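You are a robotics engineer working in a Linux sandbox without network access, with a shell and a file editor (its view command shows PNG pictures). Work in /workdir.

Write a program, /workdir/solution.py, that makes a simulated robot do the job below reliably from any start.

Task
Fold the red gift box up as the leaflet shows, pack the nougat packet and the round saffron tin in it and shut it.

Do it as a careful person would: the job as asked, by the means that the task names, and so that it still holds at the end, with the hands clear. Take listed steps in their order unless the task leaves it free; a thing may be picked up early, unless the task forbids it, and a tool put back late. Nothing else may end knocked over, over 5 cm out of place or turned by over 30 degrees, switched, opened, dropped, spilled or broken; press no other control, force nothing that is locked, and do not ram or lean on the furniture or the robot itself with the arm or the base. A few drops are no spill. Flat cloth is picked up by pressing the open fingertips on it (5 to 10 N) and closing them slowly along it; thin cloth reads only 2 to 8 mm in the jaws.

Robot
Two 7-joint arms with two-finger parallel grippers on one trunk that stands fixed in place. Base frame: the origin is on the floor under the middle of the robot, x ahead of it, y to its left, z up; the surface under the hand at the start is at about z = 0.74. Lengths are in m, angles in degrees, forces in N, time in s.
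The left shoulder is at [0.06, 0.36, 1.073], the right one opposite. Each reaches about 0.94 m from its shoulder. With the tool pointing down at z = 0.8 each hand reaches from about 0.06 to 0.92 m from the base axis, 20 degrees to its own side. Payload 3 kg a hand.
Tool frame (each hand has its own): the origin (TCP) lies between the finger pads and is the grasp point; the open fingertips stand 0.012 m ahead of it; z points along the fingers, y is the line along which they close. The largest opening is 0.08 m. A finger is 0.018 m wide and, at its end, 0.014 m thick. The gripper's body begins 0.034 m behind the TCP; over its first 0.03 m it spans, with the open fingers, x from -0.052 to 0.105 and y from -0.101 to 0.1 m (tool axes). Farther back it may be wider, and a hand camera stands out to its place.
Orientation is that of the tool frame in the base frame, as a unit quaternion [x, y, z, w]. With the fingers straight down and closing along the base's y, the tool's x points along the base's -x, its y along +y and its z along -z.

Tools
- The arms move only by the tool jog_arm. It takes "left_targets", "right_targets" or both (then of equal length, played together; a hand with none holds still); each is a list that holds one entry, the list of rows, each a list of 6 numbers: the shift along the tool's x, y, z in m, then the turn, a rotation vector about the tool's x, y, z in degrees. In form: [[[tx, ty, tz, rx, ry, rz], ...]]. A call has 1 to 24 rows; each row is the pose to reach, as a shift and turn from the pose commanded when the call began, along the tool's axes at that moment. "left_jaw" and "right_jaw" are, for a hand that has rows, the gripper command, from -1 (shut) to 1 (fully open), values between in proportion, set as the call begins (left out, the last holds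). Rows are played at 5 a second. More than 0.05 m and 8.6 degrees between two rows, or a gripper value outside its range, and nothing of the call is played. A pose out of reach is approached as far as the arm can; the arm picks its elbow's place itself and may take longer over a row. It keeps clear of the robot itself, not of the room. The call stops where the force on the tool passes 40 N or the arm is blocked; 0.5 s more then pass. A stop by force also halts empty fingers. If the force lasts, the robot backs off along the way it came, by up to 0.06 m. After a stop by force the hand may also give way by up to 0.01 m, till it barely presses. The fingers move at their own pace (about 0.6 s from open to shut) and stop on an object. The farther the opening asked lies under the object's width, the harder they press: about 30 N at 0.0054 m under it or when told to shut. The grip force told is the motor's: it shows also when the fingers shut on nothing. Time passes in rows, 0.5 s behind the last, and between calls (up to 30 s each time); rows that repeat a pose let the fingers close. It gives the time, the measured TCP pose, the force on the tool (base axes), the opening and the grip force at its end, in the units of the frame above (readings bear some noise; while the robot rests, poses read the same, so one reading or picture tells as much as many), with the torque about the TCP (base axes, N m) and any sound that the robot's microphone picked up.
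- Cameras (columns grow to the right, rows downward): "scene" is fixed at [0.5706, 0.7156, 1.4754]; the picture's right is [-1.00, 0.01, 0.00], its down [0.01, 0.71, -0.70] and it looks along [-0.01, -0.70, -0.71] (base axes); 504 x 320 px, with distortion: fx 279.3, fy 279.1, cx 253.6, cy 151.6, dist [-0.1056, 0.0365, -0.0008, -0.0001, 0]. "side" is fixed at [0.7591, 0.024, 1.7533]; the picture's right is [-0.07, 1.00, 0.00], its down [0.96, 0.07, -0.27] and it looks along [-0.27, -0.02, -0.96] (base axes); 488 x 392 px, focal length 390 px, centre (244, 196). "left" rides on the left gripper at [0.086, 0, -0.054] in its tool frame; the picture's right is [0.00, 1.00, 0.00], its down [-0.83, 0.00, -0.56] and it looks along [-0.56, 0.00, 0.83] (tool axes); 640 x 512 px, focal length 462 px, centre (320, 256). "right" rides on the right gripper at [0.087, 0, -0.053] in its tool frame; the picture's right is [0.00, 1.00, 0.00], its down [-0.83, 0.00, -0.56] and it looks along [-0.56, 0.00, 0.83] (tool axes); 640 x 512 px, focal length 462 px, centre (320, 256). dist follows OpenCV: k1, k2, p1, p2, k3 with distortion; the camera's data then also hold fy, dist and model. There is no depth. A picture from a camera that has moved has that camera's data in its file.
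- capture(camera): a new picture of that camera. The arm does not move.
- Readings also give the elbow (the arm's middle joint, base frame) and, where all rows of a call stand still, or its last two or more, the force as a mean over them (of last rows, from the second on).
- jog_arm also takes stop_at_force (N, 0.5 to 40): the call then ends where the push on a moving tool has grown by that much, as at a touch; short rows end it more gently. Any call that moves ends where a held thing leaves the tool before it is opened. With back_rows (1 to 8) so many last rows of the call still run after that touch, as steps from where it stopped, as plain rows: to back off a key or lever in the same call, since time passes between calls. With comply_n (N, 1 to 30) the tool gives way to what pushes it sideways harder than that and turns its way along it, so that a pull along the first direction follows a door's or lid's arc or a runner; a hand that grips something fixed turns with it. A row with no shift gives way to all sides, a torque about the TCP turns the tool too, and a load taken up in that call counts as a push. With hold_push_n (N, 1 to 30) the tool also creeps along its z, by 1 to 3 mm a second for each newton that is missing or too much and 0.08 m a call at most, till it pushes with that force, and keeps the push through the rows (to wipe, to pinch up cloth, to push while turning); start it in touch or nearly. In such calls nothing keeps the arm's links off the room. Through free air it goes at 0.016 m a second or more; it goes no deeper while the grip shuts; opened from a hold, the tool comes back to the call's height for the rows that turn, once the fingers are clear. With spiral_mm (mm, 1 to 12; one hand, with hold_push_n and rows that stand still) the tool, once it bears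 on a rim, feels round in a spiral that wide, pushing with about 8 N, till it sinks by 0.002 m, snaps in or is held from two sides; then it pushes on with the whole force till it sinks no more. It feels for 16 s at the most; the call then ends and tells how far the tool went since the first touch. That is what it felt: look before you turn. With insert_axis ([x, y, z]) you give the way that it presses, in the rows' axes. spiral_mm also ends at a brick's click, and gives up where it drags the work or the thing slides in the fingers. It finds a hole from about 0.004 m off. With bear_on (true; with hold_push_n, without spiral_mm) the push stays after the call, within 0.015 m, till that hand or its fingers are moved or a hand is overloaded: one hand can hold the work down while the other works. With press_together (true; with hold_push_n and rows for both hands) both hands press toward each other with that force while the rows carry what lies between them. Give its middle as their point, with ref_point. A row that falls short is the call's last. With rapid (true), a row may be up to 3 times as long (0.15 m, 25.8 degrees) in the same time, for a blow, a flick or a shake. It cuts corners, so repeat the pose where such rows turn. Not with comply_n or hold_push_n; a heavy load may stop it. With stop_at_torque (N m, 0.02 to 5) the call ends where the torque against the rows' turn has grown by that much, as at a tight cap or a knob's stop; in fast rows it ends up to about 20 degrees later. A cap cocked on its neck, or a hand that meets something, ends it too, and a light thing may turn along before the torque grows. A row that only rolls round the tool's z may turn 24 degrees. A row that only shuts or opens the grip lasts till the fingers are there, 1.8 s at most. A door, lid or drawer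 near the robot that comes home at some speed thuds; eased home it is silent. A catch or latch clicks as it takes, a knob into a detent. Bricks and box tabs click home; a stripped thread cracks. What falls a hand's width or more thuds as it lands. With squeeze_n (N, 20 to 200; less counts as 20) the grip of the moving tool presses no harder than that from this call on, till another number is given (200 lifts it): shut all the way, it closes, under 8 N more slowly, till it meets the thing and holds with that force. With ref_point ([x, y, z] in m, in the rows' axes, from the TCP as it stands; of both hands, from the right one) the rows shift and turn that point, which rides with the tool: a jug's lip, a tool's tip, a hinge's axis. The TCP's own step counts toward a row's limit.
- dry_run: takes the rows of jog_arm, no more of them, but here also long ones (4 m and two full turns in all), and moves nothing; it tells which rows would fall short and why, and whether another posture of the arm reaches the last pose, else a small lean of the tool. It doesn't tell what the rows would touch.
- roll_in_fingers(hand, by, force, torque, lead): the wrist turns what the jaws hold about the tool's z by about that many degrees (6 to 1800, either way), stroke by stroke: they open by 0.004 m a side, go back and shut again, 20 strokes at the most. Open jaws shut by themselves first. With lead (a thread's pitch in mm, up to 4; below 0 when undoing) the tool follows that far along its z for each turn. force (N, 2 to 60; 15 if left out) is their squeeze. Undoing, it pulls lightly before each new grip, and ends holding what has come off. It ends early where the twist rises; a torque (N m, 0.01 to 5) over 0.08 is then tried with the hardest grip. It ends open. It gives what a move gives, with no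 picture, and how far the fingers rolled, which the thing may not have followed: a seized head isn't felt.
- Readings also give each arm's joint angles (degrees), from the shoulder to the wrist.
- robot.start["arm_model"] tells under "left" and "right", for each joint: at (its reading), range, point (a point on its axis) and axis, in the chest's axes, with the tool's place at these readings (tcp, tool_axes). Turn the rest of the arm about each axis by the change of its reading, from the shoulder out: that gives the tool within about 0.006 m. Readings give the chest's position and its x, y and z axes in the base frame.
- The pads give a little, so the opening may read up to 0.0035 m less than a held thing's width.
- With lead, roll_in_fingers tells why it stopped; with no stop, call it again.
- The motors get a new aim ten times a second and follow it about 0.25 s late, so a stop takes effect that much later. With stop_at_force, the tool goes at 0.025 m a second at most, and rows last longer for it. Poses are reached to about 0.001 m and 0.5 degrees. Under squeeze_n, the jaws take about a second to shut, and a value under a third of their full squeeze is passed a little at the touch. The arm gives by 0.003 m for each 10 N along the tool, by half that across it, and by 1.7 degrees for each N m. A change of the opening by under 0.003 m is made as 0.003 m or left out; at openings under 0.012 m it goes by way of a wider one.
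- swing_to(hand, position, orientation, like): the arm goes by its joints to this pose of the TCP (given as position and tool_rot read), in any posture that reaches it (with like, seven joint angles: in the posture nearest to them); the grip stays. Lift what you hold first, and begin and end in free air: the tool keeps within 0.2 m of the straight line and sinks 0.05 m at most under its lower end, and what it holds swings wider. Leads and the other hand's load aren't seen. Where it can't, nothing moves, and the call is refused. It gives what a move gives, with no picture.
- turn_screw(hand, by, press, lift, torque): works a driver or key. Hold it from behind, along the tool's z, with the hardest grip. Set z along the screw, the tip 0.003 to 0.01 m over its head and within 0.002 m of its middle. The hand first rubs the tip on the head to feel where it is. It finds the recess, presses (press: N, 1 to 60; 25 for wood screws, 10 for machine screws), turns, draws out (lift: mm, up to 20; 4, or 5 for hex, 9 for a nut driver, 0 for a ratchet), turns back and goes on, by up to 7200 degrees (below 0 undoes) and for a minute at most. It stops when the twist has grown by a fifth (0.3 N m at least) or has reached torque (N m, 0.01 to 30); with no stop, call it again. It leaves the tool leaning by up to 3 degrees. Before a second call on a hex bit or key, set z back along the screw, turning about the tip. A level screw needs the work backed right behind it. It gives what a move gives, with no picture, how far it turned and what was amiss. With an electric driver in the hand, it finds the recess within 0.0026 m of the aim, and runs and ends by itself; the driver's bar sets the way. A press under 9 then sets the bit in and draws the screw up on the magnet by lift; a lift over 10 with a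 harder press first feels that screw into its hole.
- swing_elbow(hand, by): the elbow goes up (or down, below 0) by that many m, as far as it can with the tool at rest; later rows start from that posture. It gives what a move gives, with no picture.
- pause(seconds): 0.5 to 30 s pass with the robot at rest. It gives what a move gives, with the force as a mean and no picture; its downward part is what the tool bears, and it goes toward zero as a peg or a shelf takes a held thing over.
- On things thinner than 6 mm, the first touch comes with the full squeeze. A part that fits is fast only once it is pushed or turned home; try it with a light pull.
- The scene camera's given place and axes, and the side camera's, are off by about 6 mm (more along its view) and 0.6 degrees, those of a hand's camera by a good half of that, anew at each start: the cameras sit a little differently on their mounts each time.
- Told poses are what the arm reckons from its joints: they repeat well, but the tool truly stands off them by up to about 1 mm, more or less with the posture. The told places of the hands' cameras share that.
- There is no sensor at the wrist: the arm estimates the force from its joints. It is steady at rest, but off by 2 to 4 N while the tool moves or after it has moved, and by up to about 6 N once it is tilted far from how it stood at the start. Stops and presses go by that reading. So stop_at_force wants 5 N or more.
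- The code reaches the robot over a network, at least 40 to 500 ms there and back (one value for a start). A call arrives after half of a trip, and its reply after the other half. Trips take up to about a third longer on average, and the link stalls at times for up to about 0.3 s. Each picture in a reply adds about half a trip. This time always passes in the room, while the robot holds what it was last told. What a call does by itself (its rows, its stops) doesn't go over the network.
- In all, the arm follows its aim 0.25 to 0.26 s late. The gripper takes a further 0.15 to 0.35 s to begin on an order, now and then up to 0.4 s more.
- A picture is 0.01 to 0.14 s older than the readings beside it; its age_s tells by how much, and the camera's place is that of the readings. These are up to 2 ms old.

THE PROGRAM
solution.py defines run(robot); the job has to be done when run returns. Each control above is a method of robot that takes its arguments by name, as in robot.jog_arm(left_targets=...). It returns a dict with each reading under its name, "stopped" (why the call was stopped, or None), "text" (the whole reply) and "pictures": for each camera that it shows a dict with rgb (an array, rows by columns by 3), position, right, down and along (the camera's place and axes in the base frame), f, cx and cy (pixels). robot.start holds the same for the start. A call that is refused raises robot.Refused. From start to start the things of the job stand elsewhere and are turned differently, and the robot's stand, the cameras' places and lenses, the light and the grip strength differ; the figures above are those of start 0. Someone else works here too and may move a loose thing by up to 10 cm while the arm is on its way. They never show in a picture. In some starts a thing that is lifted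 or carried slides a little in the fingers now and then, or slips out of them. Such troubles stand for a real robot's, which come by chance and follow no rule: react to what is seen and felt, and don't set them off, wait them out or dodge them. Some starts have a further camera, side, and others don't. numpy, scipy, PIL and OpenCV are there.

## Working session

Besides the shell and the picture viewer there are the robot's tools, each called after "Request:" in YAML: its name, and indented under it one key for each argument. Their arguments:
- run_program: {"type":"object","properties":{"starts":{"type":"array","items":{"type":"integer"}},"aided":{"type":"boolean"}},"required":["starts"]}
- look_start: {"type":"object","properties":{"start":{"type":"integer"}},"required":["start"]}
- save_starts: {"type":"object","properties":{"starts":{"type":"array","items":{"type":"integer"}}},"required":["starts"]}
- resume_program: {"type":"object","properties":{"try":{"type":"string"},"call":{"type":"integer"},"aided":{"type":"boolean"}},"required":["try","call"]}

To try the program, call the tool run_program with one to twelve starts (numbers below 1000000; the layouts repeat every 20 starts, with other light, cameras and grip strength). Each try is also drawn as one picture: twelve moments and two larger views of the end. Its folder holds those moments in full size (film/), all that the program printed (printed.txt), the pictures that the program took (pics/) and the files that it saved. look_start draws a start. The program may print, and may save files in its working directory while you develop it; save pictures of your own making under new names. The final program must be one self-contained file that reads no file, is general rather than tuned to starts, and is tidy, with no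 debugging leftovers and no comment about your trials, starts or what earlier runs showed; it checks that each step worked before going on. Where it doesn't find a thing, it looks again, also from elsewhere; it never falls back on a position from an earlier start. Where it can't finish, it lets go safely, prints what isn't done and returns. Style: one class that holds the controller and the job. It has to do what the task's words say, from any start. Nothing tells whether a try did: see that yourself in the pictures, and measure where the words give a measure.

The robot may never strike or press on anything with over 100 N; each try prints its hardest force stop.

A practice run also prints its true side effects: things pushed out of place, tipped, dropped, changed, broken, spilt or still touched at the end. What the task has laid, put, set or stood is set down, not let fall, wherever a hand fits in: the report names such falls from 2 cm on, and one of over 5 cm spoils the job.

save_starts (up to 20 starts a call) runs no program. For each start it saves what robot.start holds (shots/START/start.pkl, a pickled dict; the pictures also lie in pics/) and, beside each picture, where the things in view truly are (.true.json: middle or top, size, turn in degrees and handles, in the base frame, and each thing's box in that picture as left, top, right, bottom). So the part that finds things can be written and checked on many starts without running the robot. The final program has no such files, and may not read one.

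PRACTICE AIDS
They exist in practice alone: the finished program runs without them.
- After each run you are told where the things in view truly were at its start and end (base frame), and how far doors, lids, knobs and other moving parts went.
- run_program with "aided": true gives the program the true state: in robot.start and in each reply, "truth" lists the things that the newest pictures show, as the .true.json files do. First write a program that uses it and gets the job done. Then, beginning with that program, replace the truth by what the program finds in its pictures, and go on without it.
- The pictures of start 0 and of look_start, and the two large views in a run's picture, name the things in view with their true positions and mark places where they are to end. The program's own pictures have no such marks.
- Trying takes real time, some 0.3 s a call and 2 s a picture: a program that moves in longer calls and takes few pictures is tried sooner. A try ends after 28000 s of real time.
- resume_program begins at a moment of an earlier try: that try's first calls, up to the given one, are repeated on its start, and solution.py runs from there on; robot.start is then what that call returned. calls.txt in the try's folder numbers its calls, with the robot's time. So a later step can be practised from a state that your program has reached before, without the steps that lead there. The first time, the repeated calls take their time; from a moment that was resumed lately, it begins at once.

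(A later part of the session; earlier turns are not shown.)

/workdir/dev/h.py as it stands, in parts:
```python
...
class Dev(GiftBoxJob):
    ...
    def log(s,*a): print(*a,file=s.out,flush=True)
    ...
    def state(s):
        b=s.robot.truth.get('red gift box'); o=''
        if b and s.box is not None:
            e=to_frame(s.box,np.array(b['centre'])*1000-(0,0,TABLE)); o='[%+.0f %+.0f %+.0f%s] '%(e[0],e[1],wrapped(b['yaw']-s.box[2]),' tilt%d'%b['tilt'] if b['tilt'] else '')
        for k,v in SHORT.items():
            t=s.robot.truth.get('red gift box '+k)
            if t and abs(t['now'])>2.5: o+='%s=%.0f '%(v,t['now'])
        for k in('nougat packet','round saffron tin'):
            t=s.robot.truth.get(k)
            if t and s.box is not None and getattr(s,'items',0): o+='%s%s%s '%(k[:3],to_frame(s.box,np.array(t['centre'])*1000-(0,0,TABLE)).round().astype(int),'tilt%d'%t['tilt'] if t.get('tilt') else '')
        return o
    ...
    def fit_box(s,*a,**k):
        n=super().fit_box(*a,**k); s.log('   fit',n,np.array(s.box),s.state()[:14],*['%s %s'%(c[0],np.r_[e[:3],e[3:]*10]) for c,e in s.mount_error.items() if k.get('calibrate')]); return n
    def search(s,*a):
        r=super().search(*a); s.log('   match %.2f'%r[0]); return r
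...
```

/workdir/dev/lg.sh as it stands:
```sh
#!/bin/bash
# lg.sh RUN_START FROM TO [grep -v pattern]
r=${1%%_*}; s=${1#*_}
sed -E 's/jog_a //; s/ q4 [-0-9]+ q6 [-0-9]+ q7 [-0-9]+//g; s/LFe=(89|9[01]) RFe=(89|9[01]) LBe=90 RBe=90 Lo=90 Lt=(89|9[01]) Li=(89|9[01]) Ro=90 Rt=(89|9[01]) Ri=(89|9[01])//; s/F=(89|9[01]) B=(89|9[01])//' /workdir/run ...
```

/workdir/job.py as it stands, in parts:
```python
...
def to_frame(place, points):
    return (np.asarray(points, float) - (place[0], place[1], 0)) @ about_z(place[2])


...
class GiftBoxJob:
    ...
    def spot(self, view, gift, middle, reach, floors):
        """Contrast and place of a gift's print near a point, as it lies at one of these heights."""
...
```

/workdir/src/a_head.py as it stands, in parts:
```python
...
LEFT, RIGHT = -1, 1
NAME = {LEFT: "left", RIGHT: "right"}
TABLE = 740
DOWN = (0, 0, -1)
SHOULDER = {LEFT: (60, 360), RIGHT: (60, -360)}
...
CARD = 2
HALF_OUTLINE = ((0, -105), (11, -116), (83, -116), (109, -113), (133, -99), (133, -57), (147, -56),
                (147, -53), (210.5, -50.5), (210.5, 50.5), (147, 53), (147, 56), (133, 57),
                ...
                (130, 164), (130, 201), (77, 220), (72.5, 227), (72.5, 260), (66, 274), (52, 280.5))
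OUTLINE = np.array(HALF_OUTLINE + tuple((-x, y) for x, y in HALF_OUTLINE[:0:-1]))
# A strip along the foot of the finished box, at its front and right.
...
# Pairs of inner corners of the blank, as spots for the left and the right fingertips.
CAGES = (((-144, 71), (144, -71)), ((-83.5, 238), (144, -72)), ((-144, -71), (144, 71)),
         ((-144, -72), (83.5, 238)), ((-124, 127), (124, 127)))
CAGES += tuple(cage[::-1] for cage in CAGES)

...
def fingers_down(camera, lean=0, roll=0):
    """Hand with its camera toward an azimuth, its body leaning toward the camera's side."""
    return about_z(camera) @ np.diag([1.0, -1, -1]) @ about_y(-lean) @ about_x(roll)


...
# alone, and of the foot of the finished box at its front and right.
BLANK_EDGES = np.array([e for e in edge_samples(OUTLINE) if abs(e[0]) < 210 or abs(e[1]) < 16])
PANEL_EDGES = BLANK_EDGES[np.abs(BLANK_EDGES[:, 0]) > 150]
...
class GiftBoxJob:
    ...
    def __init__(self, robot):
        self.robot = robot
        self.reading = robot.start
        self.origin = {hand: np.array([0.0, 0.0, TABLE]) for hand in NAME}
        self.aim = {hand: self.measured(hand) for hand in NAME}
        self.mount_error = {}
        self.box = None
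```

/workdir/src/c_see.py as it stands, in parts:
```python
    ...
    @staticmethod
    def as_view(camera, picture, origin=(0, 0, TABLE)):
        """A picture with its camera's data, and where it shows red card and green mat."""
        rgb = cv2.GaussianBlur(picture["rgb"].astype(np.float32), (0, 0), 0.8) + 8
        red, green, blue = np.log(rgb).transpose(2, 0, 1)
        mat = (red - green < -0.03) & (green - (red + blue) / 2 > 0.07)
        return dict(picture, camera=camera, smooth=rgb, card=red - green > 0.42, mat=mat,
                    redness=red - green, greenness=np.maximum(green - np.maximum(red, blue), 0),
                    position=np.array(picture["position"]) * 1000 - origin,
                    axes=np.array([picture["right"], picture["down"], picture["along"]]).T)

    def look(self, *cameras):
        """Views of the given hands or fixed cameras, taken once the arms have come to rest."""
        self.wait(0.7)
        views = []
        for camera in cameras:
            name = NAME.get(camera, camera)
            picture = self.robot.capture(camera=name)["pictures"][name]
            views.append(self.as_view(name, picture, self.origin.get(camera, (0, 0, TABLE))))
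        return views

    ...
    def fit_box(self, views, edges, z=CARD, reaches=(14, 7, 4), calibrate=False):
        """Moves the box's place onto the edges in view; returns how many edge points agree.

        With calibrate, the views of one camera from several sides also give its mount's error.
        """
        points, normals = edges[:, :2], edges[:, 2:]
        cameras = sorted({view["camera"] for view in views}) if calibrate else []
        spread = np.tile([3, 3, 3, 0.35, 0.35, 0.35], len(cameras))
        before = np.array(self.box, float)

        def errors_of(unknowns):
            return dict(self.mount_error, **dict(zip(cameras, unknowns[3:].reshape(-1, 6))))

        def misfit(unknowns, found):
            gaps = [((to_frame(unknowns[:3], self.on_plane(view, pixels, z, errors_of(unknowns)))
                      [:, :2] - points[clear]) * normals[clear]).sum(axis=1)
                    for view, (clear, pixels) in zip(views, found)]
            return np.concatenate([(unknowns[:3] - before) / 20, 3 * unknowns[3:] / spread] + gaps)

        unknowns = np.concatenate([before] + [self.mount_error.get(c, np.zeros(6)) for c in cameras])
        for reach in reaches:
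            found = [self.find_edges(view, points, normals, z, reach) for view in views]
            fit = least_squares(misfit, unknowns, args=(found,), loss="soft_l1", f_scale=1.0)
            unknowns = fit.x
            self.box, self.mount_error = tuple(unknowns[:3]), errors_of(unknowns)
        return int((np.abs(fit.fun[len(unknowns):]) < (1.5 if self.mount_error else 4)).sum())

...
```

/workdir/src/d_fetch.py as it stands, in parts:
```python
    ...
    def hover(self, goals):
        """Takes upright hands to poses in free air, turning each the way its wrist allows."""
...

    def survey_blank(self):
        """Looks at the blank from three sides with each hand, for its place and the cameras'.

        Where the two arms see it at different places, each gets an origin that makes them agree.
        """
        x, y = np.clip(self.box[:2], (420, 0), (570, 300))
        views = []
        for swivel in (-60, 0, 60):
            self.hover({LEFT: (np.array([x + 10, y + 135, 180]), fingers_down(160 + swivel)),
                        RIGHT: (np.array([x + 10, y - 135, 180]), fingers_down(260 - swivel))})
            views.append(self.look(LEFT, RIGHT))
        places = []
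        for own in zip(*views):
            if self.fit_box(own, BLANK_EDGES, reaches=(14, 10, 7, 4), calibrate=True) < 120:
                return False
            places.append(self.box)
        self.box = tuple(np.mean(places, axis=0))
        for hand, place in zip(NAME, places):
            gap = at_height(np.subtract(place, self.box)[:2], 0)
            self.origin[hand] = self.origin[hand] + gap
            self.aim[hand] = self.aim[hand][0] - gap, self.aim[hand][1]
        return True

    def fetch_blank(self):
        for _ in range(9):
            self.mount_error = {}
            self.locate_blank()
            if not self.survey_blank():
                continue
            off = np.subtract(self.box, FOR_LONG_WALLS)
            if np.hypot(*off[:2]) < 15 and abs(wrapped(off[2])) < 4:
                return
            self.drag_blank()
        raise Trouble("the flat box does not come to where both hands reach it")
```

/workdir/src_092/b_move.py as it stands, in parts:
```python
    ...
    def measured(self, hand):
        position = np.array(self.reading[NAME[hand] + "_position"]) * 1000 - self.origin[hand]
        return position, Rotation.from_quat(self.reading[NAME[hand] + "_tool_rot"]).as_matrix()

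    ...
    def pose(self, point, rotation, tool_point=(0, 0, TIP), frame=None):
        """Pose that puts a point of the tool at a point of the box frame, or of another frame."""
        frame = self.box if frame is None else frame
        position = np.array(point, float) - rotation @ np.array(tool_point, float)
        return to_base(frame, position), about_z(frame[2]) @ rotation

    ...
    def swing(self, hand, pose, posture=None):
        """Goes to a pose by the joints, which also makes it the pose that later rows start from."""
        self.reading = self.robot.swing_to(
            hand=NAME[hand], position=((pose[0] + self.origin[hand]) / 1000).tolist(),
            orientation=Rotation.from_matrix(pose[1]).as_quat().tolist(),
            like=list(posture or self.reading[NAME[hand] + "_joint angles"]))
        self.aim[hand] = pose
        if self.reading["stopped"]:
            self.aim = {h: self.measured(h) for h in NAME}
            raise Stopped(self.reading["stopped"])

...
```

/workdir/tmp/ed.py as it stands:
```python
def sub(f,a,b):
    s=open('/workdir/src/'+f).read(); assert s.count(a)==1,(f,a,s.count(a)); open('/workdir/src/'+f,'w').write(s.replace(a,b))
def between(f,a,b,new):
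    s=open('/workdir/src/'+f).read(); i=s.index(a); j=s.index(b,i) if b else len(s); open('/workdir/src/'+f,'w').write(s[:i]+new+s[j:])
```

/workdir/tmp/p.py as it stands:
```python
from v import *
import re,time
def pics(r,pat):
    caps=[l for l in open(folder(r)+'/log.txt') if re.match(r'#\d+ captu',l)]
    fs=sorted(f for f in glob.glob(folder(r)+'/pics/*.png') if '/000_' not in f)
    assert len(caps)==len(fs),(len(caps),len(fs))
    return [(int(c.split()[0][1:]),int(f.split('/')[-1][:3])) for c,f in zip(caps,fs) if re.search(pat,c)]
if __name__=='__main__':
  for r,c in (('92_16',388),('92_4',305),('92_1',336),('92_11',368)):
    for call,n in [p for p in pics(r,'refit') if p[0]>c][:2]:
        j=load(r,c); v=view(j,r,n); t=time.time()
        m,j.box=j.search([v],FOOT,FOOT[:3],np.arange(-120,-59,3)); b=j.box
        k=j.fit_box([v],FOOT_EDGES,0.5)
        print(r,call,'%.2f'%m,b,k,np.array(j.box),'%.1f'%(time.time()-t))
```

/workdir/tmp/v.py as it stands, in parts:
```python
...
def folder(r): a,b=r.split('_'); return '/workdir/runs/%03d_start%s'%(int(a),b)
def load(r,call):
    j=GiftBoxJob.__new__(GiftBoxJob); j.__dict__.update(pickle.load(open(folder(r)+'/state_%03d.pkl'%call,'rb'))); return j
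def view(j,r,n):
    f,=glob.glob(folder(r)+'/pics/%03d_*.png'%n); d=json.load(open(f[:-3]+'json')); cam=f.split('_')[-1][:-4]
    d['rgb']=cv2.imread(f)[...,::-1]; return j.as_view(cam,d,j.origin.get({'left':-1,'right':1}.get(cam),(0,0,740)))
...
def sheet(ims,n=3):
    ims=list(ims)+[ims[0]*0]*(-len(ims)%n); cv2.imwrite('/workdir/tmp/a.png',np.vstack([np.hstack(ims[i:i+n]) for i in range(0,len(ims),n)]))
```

```bash
cd /workdir; echo $PYTHONPATH; time python tmp/g.py
```

```text
[   0. -105.] [  11. -116.] -0.1 34
[  11. -116.] [  83. -116.] 3.3 609
[  83. -116.] [ 109. -113.] 2.6 103
[ 109. -113.] [133. -99.] 3.6 92
[133. -99.] [133. -57.] 2.7 185
[133. -57.] [147. -56.] 2.0 24
[147. -53.] [210.5 -50.5] 2.1 247
[210.5 -50.5] [210.5  50.5] 3.2 222
[210.5  50.5] [147.  53.] 0.0 542
[147.  56.] [133.  57.] -0.1 49
[133.  57.] [133.  99.] 2.7 432
[133.  99.] [109. 113.] 1.8 243
[109. 113.] [ 83.  114.5] 1.1 261
[ 90.  121.5] [102. 129.] 0.3 64
[102. 129.] [113. 140.] 0.6 64
[113. 140.] [130. 164.] 1.1 274
[130. 164.] [130. 201.] 1.9 254
[130. 201.] [ 77. 220.] 2.9 404
[ 72.5 227. ] [ 72.5 260. ] 1.3 210
[ 72.5 260. ] [ 66. 274.] 3.5 37
[ 66. 274.] [ 52.  280.5] 4.6 34
[ 52.  280.5] [-52.  280.5] 3.5 367
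96_4 [ 0.2  1.  -0.5] [-0.5  1.6 -2.9] [ 0.07 -0.42  0.47] [-4.4  4.2  0.8] [-0.04 -0.03  0.41] rms 0.31
96_1 [1.  0.9 0.2] [-0.3 -0.9 -0.9] [-0.14  0.02 -0.42] [1.4 2.1 4.9] [0.04 0.03 0.02] rms 0.23
96_11 [1.1 0.9 0. ] [ 3.9 -2.  -4.4] [-0.2  -0.1  -0.35] [-2.3  1.2 -3.8] [ 0.01 -0.28  0.13] rms 0.27
96_7 [ 0.4  0.9 -0.1] [-1.3  4.2  0.4] [0.5  0.12 0.27] [-2.6  0.4 -4.7] [0.17 0.32 0.19] rms 0.25
96_2 [0.6 1.  0.2] [-0.5  1.7 -3. ] [ 0.32  0.1  -0.21] [ 3.4  2.1 -6.1] [ 0.04  0.07 -0.15] rms 0.30
96_19 [0.6 0.8 0.3] [-0.3 -0.6  1.2] [-0.19  0.43 -0.21] [ 2.8 -1.5 -0.2] [ 0.09  0.02 -0.34] rms 0.28
92_16 [ 0.1  1.1 -0.1] [2.2 2.2 3.4] [0.3  0.12 0.21] [-2.4  3.3  3.7] [-0.09 -0.49 -0.15] rms 0.25
real	0m15.217s
user	0m14.363s
sys	0m0.578s
```

```bash
cd /workdir; python - <<'E'
import json,glob,numpy as np,collections
from job import *
np.set_printoptions(precision=1,suppress=True,linewidth=200)
A=collections.defaultdict(list)
for s in range(20):
    d={}
    for f in glob.glob(f'shots/{s}/pics/*.true.json'):
        x=json.load(open(f)); x=x if isinstance(x,list) else x.get('things',x)
        d.update({t['name']:t for t in x})
    b=d['red gift box']; c=np.array(b['centre'])*1000
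    try: w=np.array(d['red gift box right inner wall']['centre'])-d['red gift box left inner wall']['centre']
    except KeyError: continue
    pl=(c[0],c[1],np.degrees(np.arctan2(w[1],w[0])))
    print(s,b['size'],'%.1f'%(np.linalg.norm(w)*500),end='; ')
    for k,t in d.items():
        if k.startswith('red gift box ') and 'pivot' in t:
            A[k[13:]].append(np.r_[to_frame(pl,np.array(t['centre'])*1000)[:2],to_frame(pl,np.array(t['pivot'])*1000)[:2],to_frame(pl,np.array(t.get('handles',[[0,0,0]])[0])*1000)[:2]*('handles' in t)])
print()
for k,v in A.items(): print(k,np.mean(v,0),np.std(v,0)[:2])
E
for r in 091_start1 091_start11 091_start16 092_start1 092_start11 092_start16 092_start4 096_start1 096_start11 096_start19 096_start2 096_start4 096_start7; do echo $r $(grep felt runs/$r/log.txt | sed -E 's/ +felt//; s/\] .*/]/'); done
```

```text
1 [0.171, 0.112, 0.002] 183.2; 3 [0.171, 0.112, 0.002] 183.0; 17 [0.171, 0.112, 0.002] 183.5; 
left front ear [-108.3  -85.6  -83.5  -87.5 -127.3  -81.6] [0.2 0.1]
front wall [ -0.3 -86.9   0.1 -56.1   0.    0. ] [0.2 0.1]
left outer wall [-117.2    0.1  -86.3   -0.4    0.     0. ] [0.5 0.2]
left wall top [-150.5    0.  -148.2   -0.2    0.     0. ] [0.2 0.3]
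left inner wall [-183.5   -0.1 -152.9   -0.  -206.2   -0.2] [0.4 0.4]
left back ear [-108.2   85.3  -83.6   87.2 -128.1   81.2] [0.4 0.6]
back wall [-0.3 87.1 -0.2 56.   0.   0. ] [0.2 0.5]
right front ear [107.8 -85.7  83.3 -87.3 127.1 -81.7] [0.1 0.3]
right outer wall [116.7   0.2  85.4  -0.2   0.    0. ] [0.  0.2]
right inner wall [183.   -0.1 152.3   0.2 206.   -0. ] [0.1 0.4]
right wall top [149.9  -0.2 147.4  -0.    0.    0. ] [0.  0.6]
left lid wing [-101.1  173.8  -78.   171.9 -123.1  185.6] [0. 0.]
lid [ -0.1 172.8  -0.4 118.7   0.    0. ] [0. 0.]
right back ear [107.6  85.6  83.   87.9 127.4  82.1] [0.5 0.2]
091_start1 -0.5 low 0.5 [+0 -0 -0] -0.8 low 0.5 [-0 -3 -1] -2.9 low 0.5 [+1 -5 +0]
091_start11
091_start16 +4.1 low 0.2 [-1 -0 -0] -5.1 low 0.5 [-1 -0 -0] -2.7 low 2.3 [-3 -4 +0]
092_start1 -0.3 low 0.4 [+1 -1 +0] -2.3 low 0.6 [-1 -3 -0] -1.1 low 0.7 [+2 +2 +0] -3.1 low 0.4 [-2 +1 -0]
092_start11 -2.4 low 0.1 [+2 +1 +0] -5.1 low 0.4 [+3 -4 +0] -2.0 low 0.3 [+1 +4 -0] -1.2 low 0.2 [-1 +2 -0]
092_start16 -0.3 low 0.4 [-1 -0 +0] -5.3 low 0.4 [-1 +5 +0] -1.4 low 2.4 [-3 -3 +0] -2.1 low 1.8 [+1 -1 -0] -2.1 low 0.5 [-2 -1 +0]
092_start4 -1.4 low -1.0 [-1 +0 +0] -5.5 low 0.0 [-2 -4 -1] -3.2 low 0.2 [+2 +0 +0] -2.1 low -1.4 [-3 +3 -0]
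096_start1 -0.2 low 0.4 [+0 -0 +0] -4.3 low 0.7 [-0 -5 +0] -3.1 low 0.6 [+2 +3 +1] -2.2 low 0.3 [-2 +0 -0]
096_start11 -1.7 low 0.4 [+2 +1 +0] -4.3 low 0.1 [+2 +6 +0] -2.0 low 0.5 [+0 -3 -0] -3.1 low 0.5 [+2 +4 +1] -1.0 low 0.3 [-2 +2 -0]
096_start19 -2.1 low 0.5 [+2 +0 -0] -1.9 low 0.2 [-1 -3 -1] -0.4 low 0.1 [+2 +3 +1] -3.4 low 0.6 [-1 +1 -0]
096_start2 -1.2 low 0.9 [+1 -1 +0] -1.1 low 1.0 [+0 +2 +0] -2.2 low 0.5 [-0 -3 -0] -2.4 low 0.3 [+2 +2 -0] -2.4 low 0.9 [-2 +1 +0]
096_start4 -1.5 low -1.0 [-1 +0 +0] +0.0 low 0.0 [-1 -3 -0] +0.0 low 0.0 [-0 -4 -0] +0.0 low 0.1 [+1 -5 -0] -5.3 low 0.2 [+1 -5 -0] -2.3 low 0.1 [+3 +1 -1] -1.0 low -1.7 [-2 +2 -0]
096_start7 -0.1 low 0.7 [+0 -1 -1] -2.9 low 0.6 [-2 -4 +0] -1.5 low 0.7 [+1 +1 +0] -3.1 low 0.6 [-1 -0 -0]
```

```bash
cd /workdir; cp -r src src_096; cat > tmp/e1.py <<'E'
from ed import *
import numpy as np
between('a_head.py','HALF_OUTLINE = (','OUTLINE = np.array','''HALF_OUTLINE = ((0, -106.5), (11, -118), (84.5, -118), (111, -115), (135.5, -101), (135.5, -58), (149.5, -57),
                (149.5, -54), (213.8, -51.5), (213.8, 51.5), (149.5, 54), (149.5, 57), (135.5, 58),
                (135.5, 101), (111, 115), (84.5, 116.5), (80.5, 120), (91.5, 123.5), (103.5, 131), (115, 142.5),
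                (132, 167), (132, 204.5), (78.5, 224), (73.8, 231), (73.8, 264.5), (67.5, 279.5), (53, 285))
''')
between('a_head.py','CAGES = (((','CAGES += ','''CAGES = (((-146.5, 72), (146.5, -72)), ((-85, 242), (146.5, -73)), ((-146.5, -72), (146.5, 72)),
         ((-146.5, -73), (85, 242)), ((-126, 129), (126, 129)))
''')
sub('a_head.py','abs(e[0]) < 210 or','abs(e[0]) < 213 or')
sub('a_head.py','''        self.origin = {hand: np.array([0.0, 0.0, TABLE]) for hand in NAME}\n''','')
sub('a_head.py','TABLE = 740\n','TABLE = np.array([0, 0, 740])\n')
sub('b_move.py','* 1000 - self.origin[hand]','* 1000 - TABLE')
sub('b_move.py','(pose[0] + self.origin[hand])','(pose[0] + TABLE)')
sub('c_see.py','def as_view(camera, picture, origin=(0, 0, TABLE)):','def as_view(camera, picture):')
sub('c_see.py','* 1000 - origin,','* 1000 - TABLE,')
sub('c_see.py','self.as_view(name, picture, self.origin.get(camera, (0, 0, TABLE)))','self.as_view(name, picture)')
between('d_fetch.py','    def survey_blank','    def fetch_blank','''    def survey_blank(self):
        """Looks at the blank from three sides with each hand, for its place and the cameras'."""
        x, y = np.clip(self.box[:2], (420, 0), (570, 300))
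        views = []
        for swivel in (-60, 0, 60):
            self.hover({LEFT: (np.array([x + 10, y + 135, 180]), fingers_down(160 + swivel)),
                        RIGHT: (np.array([x + 10, y - 135, 180]), fingers_down(260 - swivel))})
            views += self.look(LEFT, RIGHT)
        return self.fit_box(views, BLANK_EDGES, reaches=(14, 10, 7, 4), calibrate=True) > 300

''')
sub('c_see.py','np.tile([3, 3, 3, 0.35, 0.35, 0.35], len(cameras))','np.tile([2.5, 2.5, 2.5, 0.3, 0.3, 0.3], len(cameras))')
sub('c_see.py','3 * unknowns[3:] / spread]','unknowns[3:] / spread]')
E
python tmp/e1.py; python dev/build.py; sed -i 's/-(0,0,TABLE)/-TABLE/g' dev/h.py; sed -i "s/return j.as_view(cam,d,j.origin.*/return j.as_view(cam,d)/" tmp/v.py
grep -n "origin" src/*.py dev/h.py tmp/v.py
cat > tmp/g2.py <<'E'
from p import *
def recal(r):
    L=open(folder(r)+'/log.txt').read()
    c=int(re.search(r'== (\d+)',L).group(1)); j=load(r,c); old=np.array(j.box)
    V=[view(j,r,n_) for call,n_ in pics(r,'survey') if call<=c][-6:]
    j.mount_error={}; n=j.fit_box(V,BLANK_EDGES,reaches=(14,10,7,4),calibrate=True)
    return j,n,old,re.search(r'== \d+ t\d+ fetch_blank (\[.*?\])',L).group(1)
if __name__=='__main__':
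  for r in ('96_4','96_1','96_11','96_7','96_2','96_19','92_16'):
    j,n,old,e=recal(r); print(r,n,(j.box-old).round(1),e,*[v.round(1) for v in j.mount_error.values()])
E
python tmp/g2.py; grep -B3 -A1 spot runs/096_start19/log.txt | cut -c1-150 | head -60
```

```text
src/a_head.py:3:Lengths are in mm, angles in degrees, heights above the table. The box frame has its origin under
96_4 729 [-0.5  0.  -0.5] [-1 +0 +0] [-0.3  1.7 -2.8  0.1 -0.5  0.5] [-4.3  3.7  1.  -0.1 -0.1  0.4]
96_1 657 [ 0.3 -0.   0.2] [+0 -0 +0] [-0.2 -1.  -0.8 -0.1  0.  -0.5] [1.5 2.2 4.9 0.  0.  0. ]
96_11 787 [ 0.4 -0.   0. ] [+1 +0 +0] [ 4.1 -2.  -4.2 -0.2 -0.1 -0.4] [-2.3  0.9 -3.6 -0.  -0.3  0.1]
96_7 670 [-0.3  0.  -0.1] [+0 -1 -1] [-1.2  4.3  0.5  0.5  0.1  0.3] [-2.5  0.4 -4.8  0.2  0.3  0.2]
96_2 728 [-0.1 -0.   0.3] [+0 +0 +0] [-0.5  1.7 -2.9  0.3  0.1 -0.3] [ 3.4  2.5 -6.1  0.1  0.1 -0.2]
96_19 744 [-0.1 -0.1  0.3] [+1 -0 -0] [-0.2 -0.7  1.3 -0.2  0.4 -0.2] [ 2.8 -1.6 -0.1  0.1  0.  -0.4]
92_16 642 [-0.6  0.1 -0.1] [-1 -0 +0] [2.3 2.3 3.5 0.3 0.1 0.2] [-2.3  3.2  3.6 -0.1 -0.5 -0.1]
      [+2 -1 +0] F=90 B=89 LFe=90 RFe=90 LBe=90 RBe=90 Lo=90 Lt=90 Li=90 Ro=90 Rt=89 Ri=90 nou[294 -52  19] rou[349  28  18] 
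#331 pause find_gift:918
#332 captu find_gift:918 right
   spot 0.22 [436.3 -81.9 231. ] [ 1.7 -2.1]
#333 jog_a take_gift:938 | r p[300 -60 120] F[-1  1  3] w68 q4 147 q6 25 q7 12
#334 pause sight_gift:925
#335 captu sight_gift:925 right
   spot 0.35 [438.7 -79.5 231. ] [-0.7 -4.5]
   spot 0.31 [436.1 -82.1 231. ] [ 1.9 -1.9]
#336 jog_a take_gift:940 | r p[301 -60  61] F[-1  0  3] w68 q4 143 q6 21 q7 24
#337 pause sight_gift:925
#338 captu sight_gift:925 right
   spot 0.38 [438.5 -79.7 231. ] [-0.5 -4.3]
   spot 0.35 [443.6 -73.9 231. ] [ -5.6 -10.1]
#339 jog_a take_gift:942 | r p[294 -54  48] F[0 0 3] w68 q4 140 q6 21 q7 26
--
      [+4 +1 -0] F=90 B=89 LFe=90 RFe=90 LBe=90 RBe=90 Lo=90 Lt=90 Li=90 Ro=90 Rt=89 Ri=90 nou[296 -51  19] rou[351  29  18] 
#346 pause packed:990
#347 captu packed:990 right
   spot 0.03 [442.6 230.1  90. ] [  -4.6 -314.1]
#348 jog_a find_gift:917 | r p[403 -19 330] F[-1 -1  3] w68 q4 124 q6 83 q7 11
#349 pause find_gift:918
#350 captu find_gift:918 right
   spot 0.22 [436.3 -81.9 231. ] [ 1.7 -2.1]
#351 jog_a take_gift:938 | r p[302 -59 121] F[-1 -1  4] w68 q4 149 q6 20 q7 -1
#352 pause sight_gift:925
#353 captu sight_gift:925 right
   spot 0.35 [440.1 -77.4 231. ] [-2.1 -6.6]
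   spot 0.30 [436.1 -82.1 231. ] [ 1.9 -1.9]
#354 jog_a take_gift:940 | r p[303 -60  62] F[-1 -1  4] w68 q4 146 q6 14 q7 13
#355 pause sight_gift:925
#356 captu sight_gift:925 right
   spot 0.39 [441.3 -76.2 231. ] [-3.3 -7.8]
   spot 0.35 [444.3 -73.2 231. ] [ -6.3 -10.8]
#357 jog_a take_gift:942 | r p[294 -51  49] F[ 1 -2  3] w68 q4 142 q6 14 q7 15
--
      [+3 +1 -0] F=90 B=89 LFe=90 RFe=90 LBe=90 RBe=90 Lo=90 Lt=90 Li=90 Ro=90 Rt=89 Ri=90 nou[-27  -5  12] rou[354  35  18] 
#369 pause packed:990
#370 captu packed:990 right
   spot 0.27 [480.8 246.  180. ] [ 1.2 -3. ]
== 370 t653 pack nougat packet [+3 +1 -0] F=90 B=89 LFe=90 RFe=90 LBe=90 RBe=90 Lo=90 Lt=90 Li=90 Ro=90 Rt=89 Ri=90 nou[-27  -5  12] rou[354  35  18] 
#371 jog_a find_gift:917 | r p[407 -13 330] F[-2  0  3] w68 q4 124 q6 82 q7 14
#372 pause find_gift:918
#373 captu find_gift:918 right
   spot 0.08 [ 517.5 -135.1  180. ] [ 0.5 -2.9]
#374 jog_a find_gift:917 | r p[385 117 331] F[ 0 -2  2] w68 q4 95 q6 88 q7 21
#375 pause find_gift:918
#376 captu find_gift:918 right
   spot 0.23 [ 517.3 -135.4  180. ] [ 0.7 -2.6]
#377 jog_a take_gift:938 | r p[351  34 120] F[0 2 2] w68 q4 138 q6 24 q7 41
#378 pause sight_gift:925
#379 captu sight_gift:925 right
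   spot 0.53 [ 519.  -135.8  180. ] [-1.  -2.2]
   spot 0.34 [ 517.1 -135.6  180. ] [ 0.9 -2.4]
#380 jog_a take_gift:940 | r p[351  34  62] F[-3  0  4] w68 q4 137 q6 18 q7 48
#381 pause sight_gift:925
#382 captu sight_gift:925 right
   spot 0.51 [ 519.5 -136.   180. ] [-1.5 -2. ]
   spot 0.09 [ 516.9 -135.8  180. ] [ 1.1 -2.2]
#383 jog_a take_gift:942 | r p[351  34  58] F[-1 -1  3] w68 q4 136 q6 17 q7 49
```

```bash
cd /workdir; cat > tmp/g3.py <<'E'
from g2 import *
for r in ('96_4','96_1','96_11','96_7','96_19','92_16'):
    j,*_=recal(r); L=open(folder(r)+'/log.txt').read()
    for call,n in pics(r,'sight_gift|find_gift|packed'):
        m=re.search(r'#%d captu (\w+).*?spot ([\d.]+) \[(.*?)\] \[(.*?)\]'%call,L,re.S)
        est=np.array(m.group(3).split(),float); tr=est[:2]+np.array(m.group(4).split(),float)
        g=TIN if L.count('pack nougat',0,m.start()) else NOUGAT
        if np.hypot(*(tr-est[:2]))>30: continue
        v=view(j,r,n); h=v['position'][2]
        gg=g._replace(yaws=g.yaws if g is TIN else (est[2]-3,est[2],est[2]+3))
        fl=(-1,2,4,6) if m.group(1)=='packed' else (0,6,7.5,9,10.5,12)
        o=[j.spot(v,gg,tr,25,(f,)) for f in fl]
        print(r,call,m.group(1)[:5],g.name[:3],'%.0f'%h,' '.join('%.2f(%+.0f %+.0f)'%(c,*(tr-p[:2])) for c,p in o))
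E
python tmp/g3.py
```

```text
96_4 377 find_ nou 409 0.16(-1 +6) 0.16(+1 +1) 0.16(+1 +1) 0.16(+2 +0) 0.16(+2 -1) 0.16(+3 -2)
96_4 380 sight nou 165 0.27(-6 -1) 0.29(+0 +0) 0.28(+1 +0) 0.28(+3 +1) 0.27(+4 +1) 0.25(+4 +1)
96_4 383 sight nou 107 0.24(-3 -1) 0.29(+1 +0) 0.29(+1 +0) 0.27(+4 +1) 0.25(+4 +1) 0.22(+6 +1)
96_4 398 packe nou 202 0.29(-1 +1) 0.27(+1 +2) 0.25(+2 +2) 0.24(+4 +3)
96_4 401 find_ saf 410 0.19(-5 +2) 0.24(-2 +1) 0.24(-1 +0) 0.25(-1 +0) 0.24(+0 -1) 0.25(+1 -1)
96_4 404 sight saf 165 0.11(-6 +1) 0.38(+0 +1) 0.44(+1 +1) 0.46(+2 +1) 0.44(+3 +1) 0.34(+4 +1)
96_4 407 sight saf 108 0.13(-5 +0) 0.27(-1 +1) 0.44(+1 +1) 0.50(+2 +1) 0.34(+4 +1) 0.07(+5 +1)
96_4 422 packe saf 202 0.61(-1 +2) 0.68(+1 +1) 0.66(+2 +1) 0.51(+4 +1)
96_1 349 find_ nou 410 0.22(-1 -4) 0.22(+1 -1) 0.22(+1 +0) 0.21(+2 +1) 0.21(+3 +2) 0.21(+3 +3)
96_1 352 sight nou 166 0.31(-2 -3) 0.29(+1 -1) 0.27(+1 -1) 0.26(+1 -1) 0.25(+2 -1) 0.23(+4 -1)
96_1 355 sight nou 107 0.33(-3 -4) 0.29(+1 -1) 0.26(+1 -1) 0.22(+2 -1) 0.19(+3 -1) 0.16(+5 +0)
96_1 369 packe nou 202 0.36(-3 -1) 0.35(-1 -1) 0.34(+1 -1) 0.32(+2 +0)
96_1 372 find_ saf 409 0.19(-7 -3) 0.20(-3 -2) 0.19(-1 -1) 0.19(-1 -1) 0.17(+1 -1) 0.17(+1 -1)
96_1 375 sight saf 166 0.12(-7 +1) 0.35(-3 -1) 0.44(-1 -1) 0.51(-1 -1) 0.48(+0 -1) 0.41(+1 -1)
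96_1 378 sight saf 107 0.15(-10 +3) 0.22(-3 +0) 0.31(-2 +0) 0.41(-1 -1) 0.39(+1 -1) 0.23(+2 -1)
96_1 392 packe saf 202 0.23(-3 +4) 0.20(+0 +7) 0.22(+1 +6) 0.23(+2 +6)
96_1 407 find_ saf 411 0.06(+2 +3) 0.06(+2 +6) 0.06(+2 +7) 0.06(+2 +8) 0.06(+2 +8) 0.06(+3 +9)
96_1 414 packe saf 203 0.23(-4 +4) 0.21(-10 +6) 0.22(+1 +6) 0.22(+2 +6)
96_11 390 find_ nou 409 0.26(+1 +0) 0.27(+1 +0) 0.26(+1 +0) 0.26(+1 +0) 0.26(+1 +0) 0.26(+1 +0)
96_11 393 sight nou 166 0.28(-6 -2) 0.30(-1 -1) 0.30(+1 +0) 0.29(+1 +0) 0.28(+2 +0) 0.27(+4 +1)
96_11 396 sight nou 107 0.24(-6 -3) 0.30(-1 -1) 0.31(+1 +0) 0.30(+1 +0) 0.27(+3 +1) 0.24(+4 +1)
96_11 409 find_ nou 409 0.29(+1 -1) 0.29(+0 -1) 0.29(+0 -1) 0.29(+0 -1) 0.28(+0 -1) 0.28(-1 -1)
96_11 412 sight nou 166 0.28(-6 -2) 0.30(-1 -1) 0.30(+1 +0) 0.30(+1 +0) 0.29(+3 +1) 0.27(+3 +1)
96_11 415 sight nou 107 0.24(-5 -3) 0.30(-1 -1) 0.31(+1 +0) 0.30(+1 +0) 0.27(+3 +1) 0.24(+4 +1)
96_11 427 find_ nou 409 0.28(+1 -1) 0.28(+1 -1) 0.28(+1 -1) 0.28(+0 -1) 0.28(+0 -1) 0.27(+0 -1)
96_11 430 sight nou 165 0.28(-6 -2) 0.30(-1 -1) 0.30(+1 +0) 0.29(+1 +0) 0.28(+3 +1) 0.27(+4 +1)
96_11 433 sight nou 107 0.24(-6 -3) 0.30(-1 -1) 0.30(-1 -1) 0.30(+1 +0) 0.28(+3 +1) 0.25(+4 +1)
96_11 447 packe nou 202 0.26(-3 +0) 0.26(-1 +0) 0.25(+0 +1) 0.24(+2 +1)
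96_11 450 find_ saf 409 0.12(+1 +1) 0.14(+1 +0) 0.14(+1 +0) 0.14(+1 -1) 0.13(+1 -1) 0.13(+1 -1)
96_11 453 sight saf 165 0.09(-5 +1) 0.37(-1 -1) 0.45(+0 -1) 0.43(+1 -1) 0.42(+2 -1) 0.32(+3 -1)
96_11 456 sight saf 107 0.13(-7 -1) 0.23(-2 -1) 0.37(-1 -1) 0.46(+1 -1) 0.41(+2 -1) 0.22(+4 -1)
96_11 470 packe saf 203 0.60(-1 +0) 0.71(+0 -1) 0.65(+1 -1) 0.58(+2 -1)
96_7 305 find_ nou 410 0.26(-6 -2) 0.26(-2 -1) 0.26(-1 +0) 0.26(+0 +0) 0.26(+1 +1) 0.26(+2 +1)
96_7 308 sight nou 165 0.25(-4 -7) 0.28(-1 -1) 0.28(-1 -1) 0.28(+0 +0) 0.27(+1 +1) 0.26(+1 +1)
96_7 311 sight nou 107 0.22(-8 -13) 0.28(-3 -5) 0.28(-1 -2) 0.28(+0 +0) 0.26(+1 +1) 0.24(+1 +2)
96_7 326 packe nou 202 0.22(-3 -1) 0.21(-1 +0) 0.21(+0 +0) 0.20(-2 +1)
96_7 329 find_ saf 410 0.18(-4 -3) 0.19(-2 -1) 0.18(-1 -1) 0.19(-1 -1) 0.18(+0 +0) 0.17(+1 +0)
96_7 332 sight saf 166 0.11(-6 +1) 0.37(-3 -1) 0.46(-1 -1) 0.54(-1 -1) 0.52(+0 -1) 0.48(+1 -1)
96_7 335 sight saf 108 0.15(-8 -1) 0.20(-3 -1) 0.30(-3 -1) 0.41(-1 -1) 0.42(+1 -1) 0.28(+2 -1)
96_7 349 packe saf 203 0.51(-3 +0) 0.63(-1 -1) 0.63(+1 -1) 0.56(+1 -1)
96_19 332 find_ nou 409 0.22(+0 -3) 0.22(+1 -1) 0.22(+1 +0) 0.22(+1 +0) 0.22(+1 +0) 0.22(+1 +1)
96_19 335 sight nou 166 0.32(-6 -7) 0.34(-1 -2) 0.34(+0 +0) 0.34(+1 +1) 0.32(+1 +1) 0.31(+2 +2)
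96_19 338 sight nou 108 0.30(-10 -12) 0.38(-3 -3) 0.38(-1 -2) 0.37(+1 +1) 0.34(+1 +1) 0.30(+3 +3)
96_19 350 find_ nou 409 0.22(-1 -3) 0.22(+1 -1) 0.22(+1 +0) 0.22(+1 +0) 0.22(+1 +1) 0.22(+1 +1)
96_19 353 sight nou 165 0.33(-6 -7) 0.35(-1 -2) 0.34(+0 -1) 0.33(+1 +0) 0.32(+1 +1) 0.31(+2 +2)
96_19 356 sight nou 107 0.30(-10 -12) 0.38(-3 -3) 0.38(-1 -2) 0.37(+1 +1) 0.34(+1 +1) 0.30(+2 +2)
96_19 370 packe nou 204 0.31(-3 -1) 0.30(-1 -1) 0.29(+0 -1) 0.27(+1 +0)
96_19 373 find_ saf 410 0.08(-3 -2) 0.08(-1 -1) 0.09(-1 -1) 0.09(+0 -1) 0.08(+0 -1) 0.08(+1 +0)
96_19 376 find_ saf 410 0.19(+0 -1) 0.22(-1 +0) 0.23(-1 +0) 0.23(-1 +0) 0.23(-1 +0) 0.22(-1 +0)
96_19 379 sight saf 165 0.12(-8 +2) 0.41(-3 +0) 0.48(-1 +0) 0.52(-1 +0) 0.45(+1 +0) 0.36(+1 +0)
96_19 382 sight saf 107 0.13(-10 +4) 0.24(-4 +1) 0.41(-3 +1) 0.47(-1 +1) 0.36(+1 +1) 0.13(+2 +0)
96_19 396 packe saf 204 0.60(-3 +0) 0.63(-1 -1) 0.62(+0 -1) 0.47(+1 -1)
92_16 391 find_ nou 409 0.18(-6 +0) 0.18(-1 +1) 0.18(+0 +1) 0.18(+1 +1) 0.18(+1 +1) 0.18(+1 +1)
92_16 394 sight nou 166 0.29(-8 -1) 0.31(-2 +0) 0.31(-1 +0) 0.31(+1 +1) 0.30(+1 +1) 0.29(+2 +1)
92_16 407 packe nou 203 0.30(-3 -1) 0.30(-1 +0) 0.28(+1 +1) 0.27(+2 +1)
92_16 413 find_ saf 409 0.19(-5 +4) 0.23(-2 +1) 0.23(-1 +1) 0.23(-1 +1) 0.21(+0 +1) 0.22(+0 +0)
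92_16 416 sight saf 166 0.11(-8 +1) 0.27(-3 +0) 0.38(-2 +0) 0.45(-1 +0) 0.49(+0 +0) 0.41(+1 +0)
92_16 430 packe saf 203 0.45(-2 +0) 0.56(-1 +0) 0.57(+1 +0) 0.46(+2 +0)
```

```bash
cd /workdir; cat > tmp/g4.py <<'E'
from g2 import *
ims=[]
for r,calls in (('96_19',(335,338,382)),('96_1',(352,392,414))):
    j,*_=recal(r)
    for call,n in pics(r,'.'):
        if call in calls:
            v=view(j,r,n); im=v['rgb'][...,::-1].copy(); e=cv2.morphologyEx(v['mat'].astype(np.uint8),cv2.MORPH_GRADIENT,np.ones((2,2),np.uint8)); im[e>0]=(255,0,255)
            ims.append(cv2.resize(im[::-1,::-1],(480,384),interpolation=cv2.INTER_AREA))
sheet(ims)
E
python tmp/g4.py; dev/lg.sh 96_1 383 393 | cut -c1-220
```

```text
#383 put_gift:958 r p[22 -3 58] F[-1 1 0] w50 [+3 -0 +0] LFe=90 RFe=90 LBe=90 RBe=90 Lo=90 Lt=89 Li=90 Ro=90 Rt=93 Ri=86 nou[-25 4 12] rou[24 -1 46]
#384 put_gift:961 r p[22 -4 42] F[0 2 1] w50 >> stopped in row 1 (right hand): the force on the tool changed by as much as was asked; the commanded po
#385 put_gift:962 r p[22 -4 42] F[0 2 2] w54 [+3 -0 +0] LFe=90 RFe=90 LBe=90 RBe=90 Lo=90 Lt=89 Li=90 Ro=90 Rt=93 Ri=86 nou[-25 4 12] rou[25 -2 21]til
#386 put_gift:963 r p[24 -3 87] F[0 2 0] w54
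#387 locate_box:969 r p[105 -84 147] F[0 2 1] w54
#388 pause locate_box:970
#389 locate_box:970 right match 0.78 fit 67 [487. 216.5 -90.4] [+4 +0 +0] F=9
#390 packed:989 r p[1 -23 142] F[-1 2 2] w54 [+4 +0 +0] LFe=90 RFe=90 LBe=90 RBe=90 Lo=90 Lt=89 Li=90 Ro=90 Rt=93 Ri=86 nou[-25 4 12] rou[26 -2 21]til
#391 pause packed:990
#392 packed:990 right spot 0.21 [483.7 186.6 180. ] [1.3 4.4]
#393 find_gift:917 r p[406 -15 330] F[-1 2 0] w68
```

View /workdir/tmp/a.png

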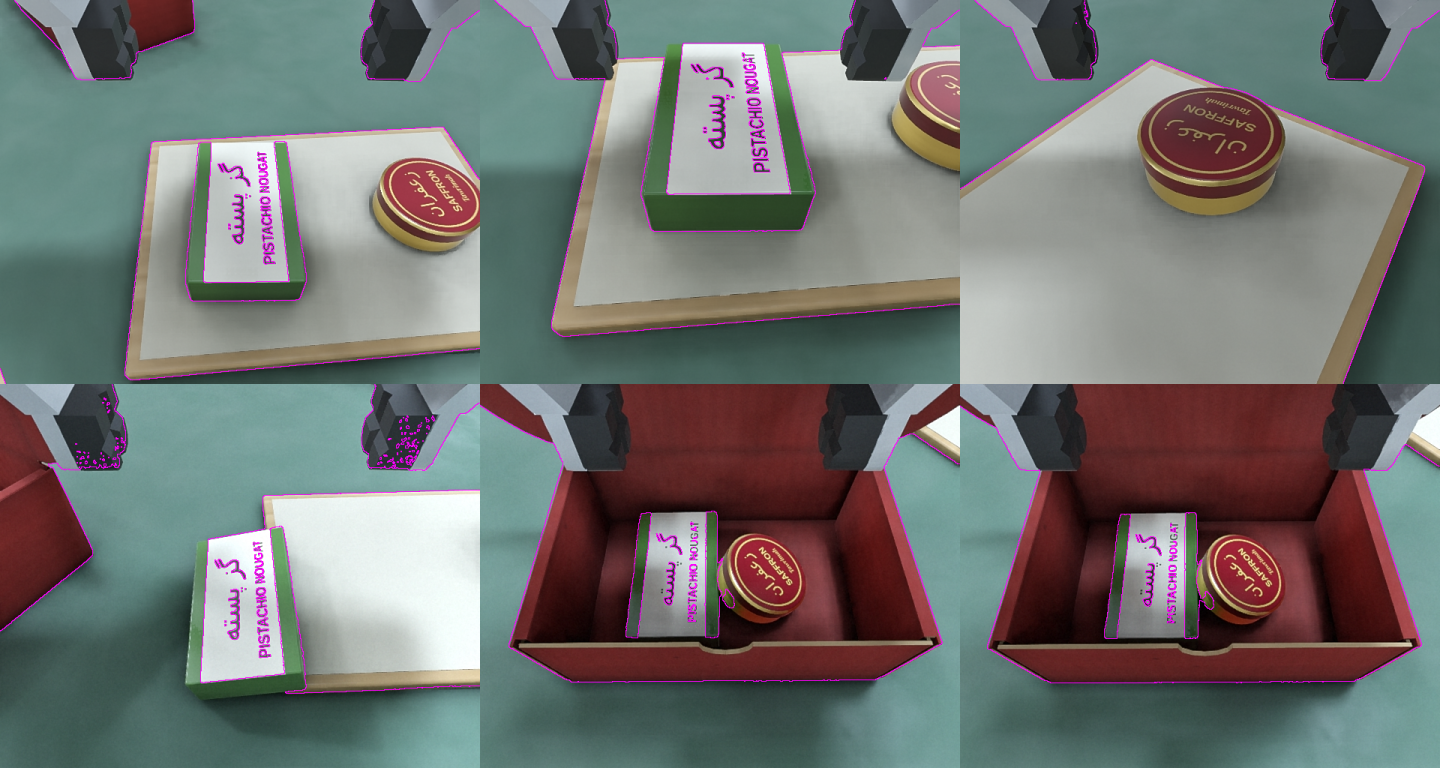

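```bash
cd /workdir; for r in 96_1 96_4 96_7 96_19 96_11; do echo == $r; W=400 dev/lg.sh $r 290 480 | grep -E "put_gift|locate_box:970 right" | sed -E 's/(F|B|LFe|RFe|LBe|RBe|Lo|Lt|Li|Ro|Rt|Ri)=[0-9]+ //g; s/>> stopped[^[]*/STOP /' | cut -c1-130; done
```

```text
== 96_1
#360 put_gift:958 r p[-33 -6 49] F[-1 3 0] w50 [+2 -2 +0] nou[-31 2 43]tilt6 rou[317 186 18]
#361 put_gift:961 r p[-32 -6 28] F[0 2 1] w50 [+2 -2 +0] nou[-31 2 22]tilt6 rou[317 186 18]
#362 put_gift:962 r p[-32 -6 28] F[0 2 2] w55 [-3 -3 +0] nou[-31 1 12] rou[317 186 18]
#363 put_gift:963 r p[-32 -6 87] F[-1 2 0] w55
#366 locate_box:970 right match 0.76 fit 67 [487. 216.4 -90.4] [+3 -0 +0] F=9
#383 put_gift:958 r p[22 -3 58] F[-1 1 0] w50 [+3 -0 +0] nou[-25 4 12] rou[24 -1 46]
#384 put_gift:961 r p[22 -4 42] F[0 2 1] w50 STOP [+3 -0 +0] nou[-25 4 12] rou[24 -2 30]tilt2
#385 put_gift:962 r p[22 -4 42] F[0 2 2] w54 [+3 -0 +0] nou[-25 4 12] rou[25 -2 21]tilt24
#386 put_gift:963 r p[24 -3 87] F[0 2 0] w54
#389 locate_box:970 right match 0.78 fit 67 [487. 216.5 -90.4] [+4 +0 +0] F=9
#411 locate_box:970 right match 0.79 fit 67 [487.2 216.7 -90.4] [+4 -0 +0] F=9
#479 locate_box:970 right match 0.74 fit 66 [507. 213.2 -89.5] [+3 +0 +1] F=9
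== 96_4
#388 put_gift:958 r p[80 -22 107] F[0 0 0] w48 [+2 -0 +0] nou[82 -15 105]tilt7 rou[503 108 18]
#389 put_gift:958 r p[-33 -6 50] F[1 1 0] w48 [+2 -0 +0] nou[-31 1 48]tilt6 rou[503 108 18]
#390 put_gift:961 r p[-32 -6 28] F[0 1 1] w48 [+2 -0 +0] nou[-30 1 26]tilt6 rou[503 108 18]
#391 put_gift:962 r p[-32 -6 28] F[0 1 2] w53 [-2 +0 +0] nou[-32 1 12] rou[503 108 18]
#392 put_gift:963 r p[-32 -6 87] F[0 0 1] w53
#395 locate_box:970 right match 0.70 fit 63 [489.9 213.2 -90. ] [+1 +0 +0] F=9
#412 put_gift:958 r p[23 -3 76] F[1 1 0] w50 [+1 +0 +0] nou[-29 1 12] rou[24 5 64]
#413 put_gift:958 r p[22 -3 58] F[0 1 1] w50 [+1 +0 +0] nou[-29 1 12] rou[24 5 47]
#414 put_gift:961 r p[23 -3 36] F[1 0 1] w50 [+1 +0 +0] nou[-29 1 12] rou[24 5 24]
#415 put_gift:962 r p[23 -4 36] F[1 0 1] w55 [+1 +0 +0] nou[-29 1 12] rou[24 4 11]
#416 put_gift:963 r p[23 -3 87] F[0 2 0] w55
#419 locate_box:970 right match 0.72 fit 64 [489.7 213.5 -90. ] [+2 +0 +0] F=9
== 96_7
#316 put_gift:958 r p[-32 -6 70] F[0 1 1] w48 [+0 +0 +0] lid=8 tuck=-4 Lw=5 nou[-30 -6 67]tilt6 rou[289 81 18]
#317 put_gift:958 r p[-32 -5 50] F[0 0 2] w48 [+0 +0 +0] lid=8 tuck=-4 Lw=5 nou[-30 -6 47]tilt6 rou[289 81 18]
#318 put_gift:961 r p[-32 -5 28] F[0 -1 1] w48 [+0 +0 +0] lid=8 tuck=-4 Lw=5 nou[-31 -6 25]tilt6 rou[289 81 18]
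#319 put_gift:962 r p[-32 -5 28] F[-1 -1 2] w52 [-3 -1 +0] lid=8 tuck=-4 Lw=5 nou[-32 -6 12] rou[289 81 18]
#320 put_gift:963 r p[-32 -6 87] F[0 -1 -2] w52
#323 locate_box:970 right match 0.76 fit 65 [489.7 216. -90.4] [+3 -1 +0] F=9
#340 put_gift:958 r p[23 -4 58] F[-2 1 0] w50 [+3 -1 +0] lid=8 tuck=-4 Lw=5 nou[-26 -6 12] rou[25 -3 46]
#341 put_gift:961 r p[23 -3 36] F[1 -1 -1] w50 [+3 -1 +0] lid=8 tuck=-4 Lw=5 nou[-26 -6 12] rou[25 -2 24]
#342 put_gift:962 r p[23 -3 36] F[1 -1 0] w55 [+3 -1 +0] lid=8 tuck=-4 Lw=5 nou[-26 -6 12] rou[25 -2 11]
#343 put_gift:963 r p[23 -3 87] F[0 0 1] w55
#346 locate_box:970 right match 0.76 fit 67 [489.6 216.2 -90.4] [+3 -1 +0] F=9
#414 locate_box:970 right match 0.73 fit 64 [516.6 215.6 -79.5] [+4 -0 +0] F=9
#426 locate_box:970 right match 0.74 fit 67 [529.4 217.8 -81.6] [+4 -1 -0] F=9
#437 locate_box:970 right match 0.77 fit 67 [539.4 221.2 -81.3] [+3 -1 +0] F=9
== 96_19
#344 locate_box:970 right match 0.75 fit 67 [487.9 211.7 -89.8] [+4 +1 -0] F=9
#361 put_gift:958 r p[-33 -7 52] F[1 -1 3] w48 [+4 +1 -0] nou[-30 -6 49]tilt6 rou[350 29 18]
#362 put_gift:961 r p[-33 -7 30] F[0 0 4] w48 [+4 +1 -0] nou[-30 -6 26]tilt6 rou[350 29 18]
#363 put_gift:962 r p[-33 -6 30] F[0 1 4] w52 [-1 +0 -1] nou[-32 -6 12] rou[350 29 18]
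#364 put_gift:963 r p[-32 -7 89] F[1 1 2] w52 [-1 +0 -1] nou[-31 -6 12] rou[350 29 18]
#367 locate_box:970 right match 0.79 fit 67 [486.9 216.4 -90.7] [+3 +1 -0] F=9
#387 put_gift:958 r p[22 -4 61] F[-1 -1 2] w50 [+3 +1 -0] nou[-27 -5 12] rou[24 -3 48]
#388 put_gift:961 r p[22 -4 38] F[1 -1 4] w50 [+3 +1 -0] nou[-27 -5 12] rou[25 -3 25]
#389 put_gift:962 r p[22 -4 38] F[1 -1 4] w54 [+3 +1 -0] nou[-27 -5 12] rou[25 -3 11]
#390 put_gift:963 r p[22 -4 89] F[0 2 4] w54
#393 locate_box:970 right match 0.72 fit 67 [486.8 216.9 -90.6] [+4 +1 -0] F=9
== 96_11
#403 locate_box:970 right match 0.72 fit 66 [488. 211.8 -89.7] [+4 +2 -0] F=9
#421 locate_box:970 right match 0.72 fit 66 [488.3 212.1 -89.8] [+4 +2 -0] F=9
#438 put_gift:958 r p[-33 -6 50] F[-1 -1 -1] w48 [+4 +2 -0] tuck=3 nou[-31 -1 47]tilt6 rou[501 -83 18]
#439 put_gift:961 r p[-32 -7 28] F[0 -2 -2] w48 [+4 +2 -0] tuck=3 nou[-30 -2 25]tilt6 rou[501 -83 18]
#440 put_gift:962 r p[-32 -7 28] F[0 -2 -2] w52 [-2 +1 -0] tuck=3 nou[-32 -2 12] rou[501 -83 18]
#441 put_gift:963 r p[-33 -7 87] F[0 -1 -2] w52
#444 locate_box:970 right match 0.71 fit 64 [487.8 217.8 -90.4] [+4 +1 +0] F=9
#461 put_gift:958 r p[22 -5 58] F[-1 -1 -1] w50 [+4 +1 +0] tuck=3 nou[-26 -2 12] rou[25 -2 46]
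#462 put_gift:961 r p[22 -5 36] F[1 -1 -1] w50 [+4 +1 +0] tuck=3 nou[-26 -2 12] rou[25 -2 24]
#463 put_gift:962 r p[22 -5 36] F[1 0 0] w55 [+4 +1 +0] tuck=3 nou[-26 -2 12] rou[25 -2 11]
#464 put_gift:963 r p[22 -5 87] F[0 -1 -3] w55
#467 locate_box:970 right match 0.73 fit 66 [487.4 217.8 -90.4] [+4 +2 +0] F=9
```

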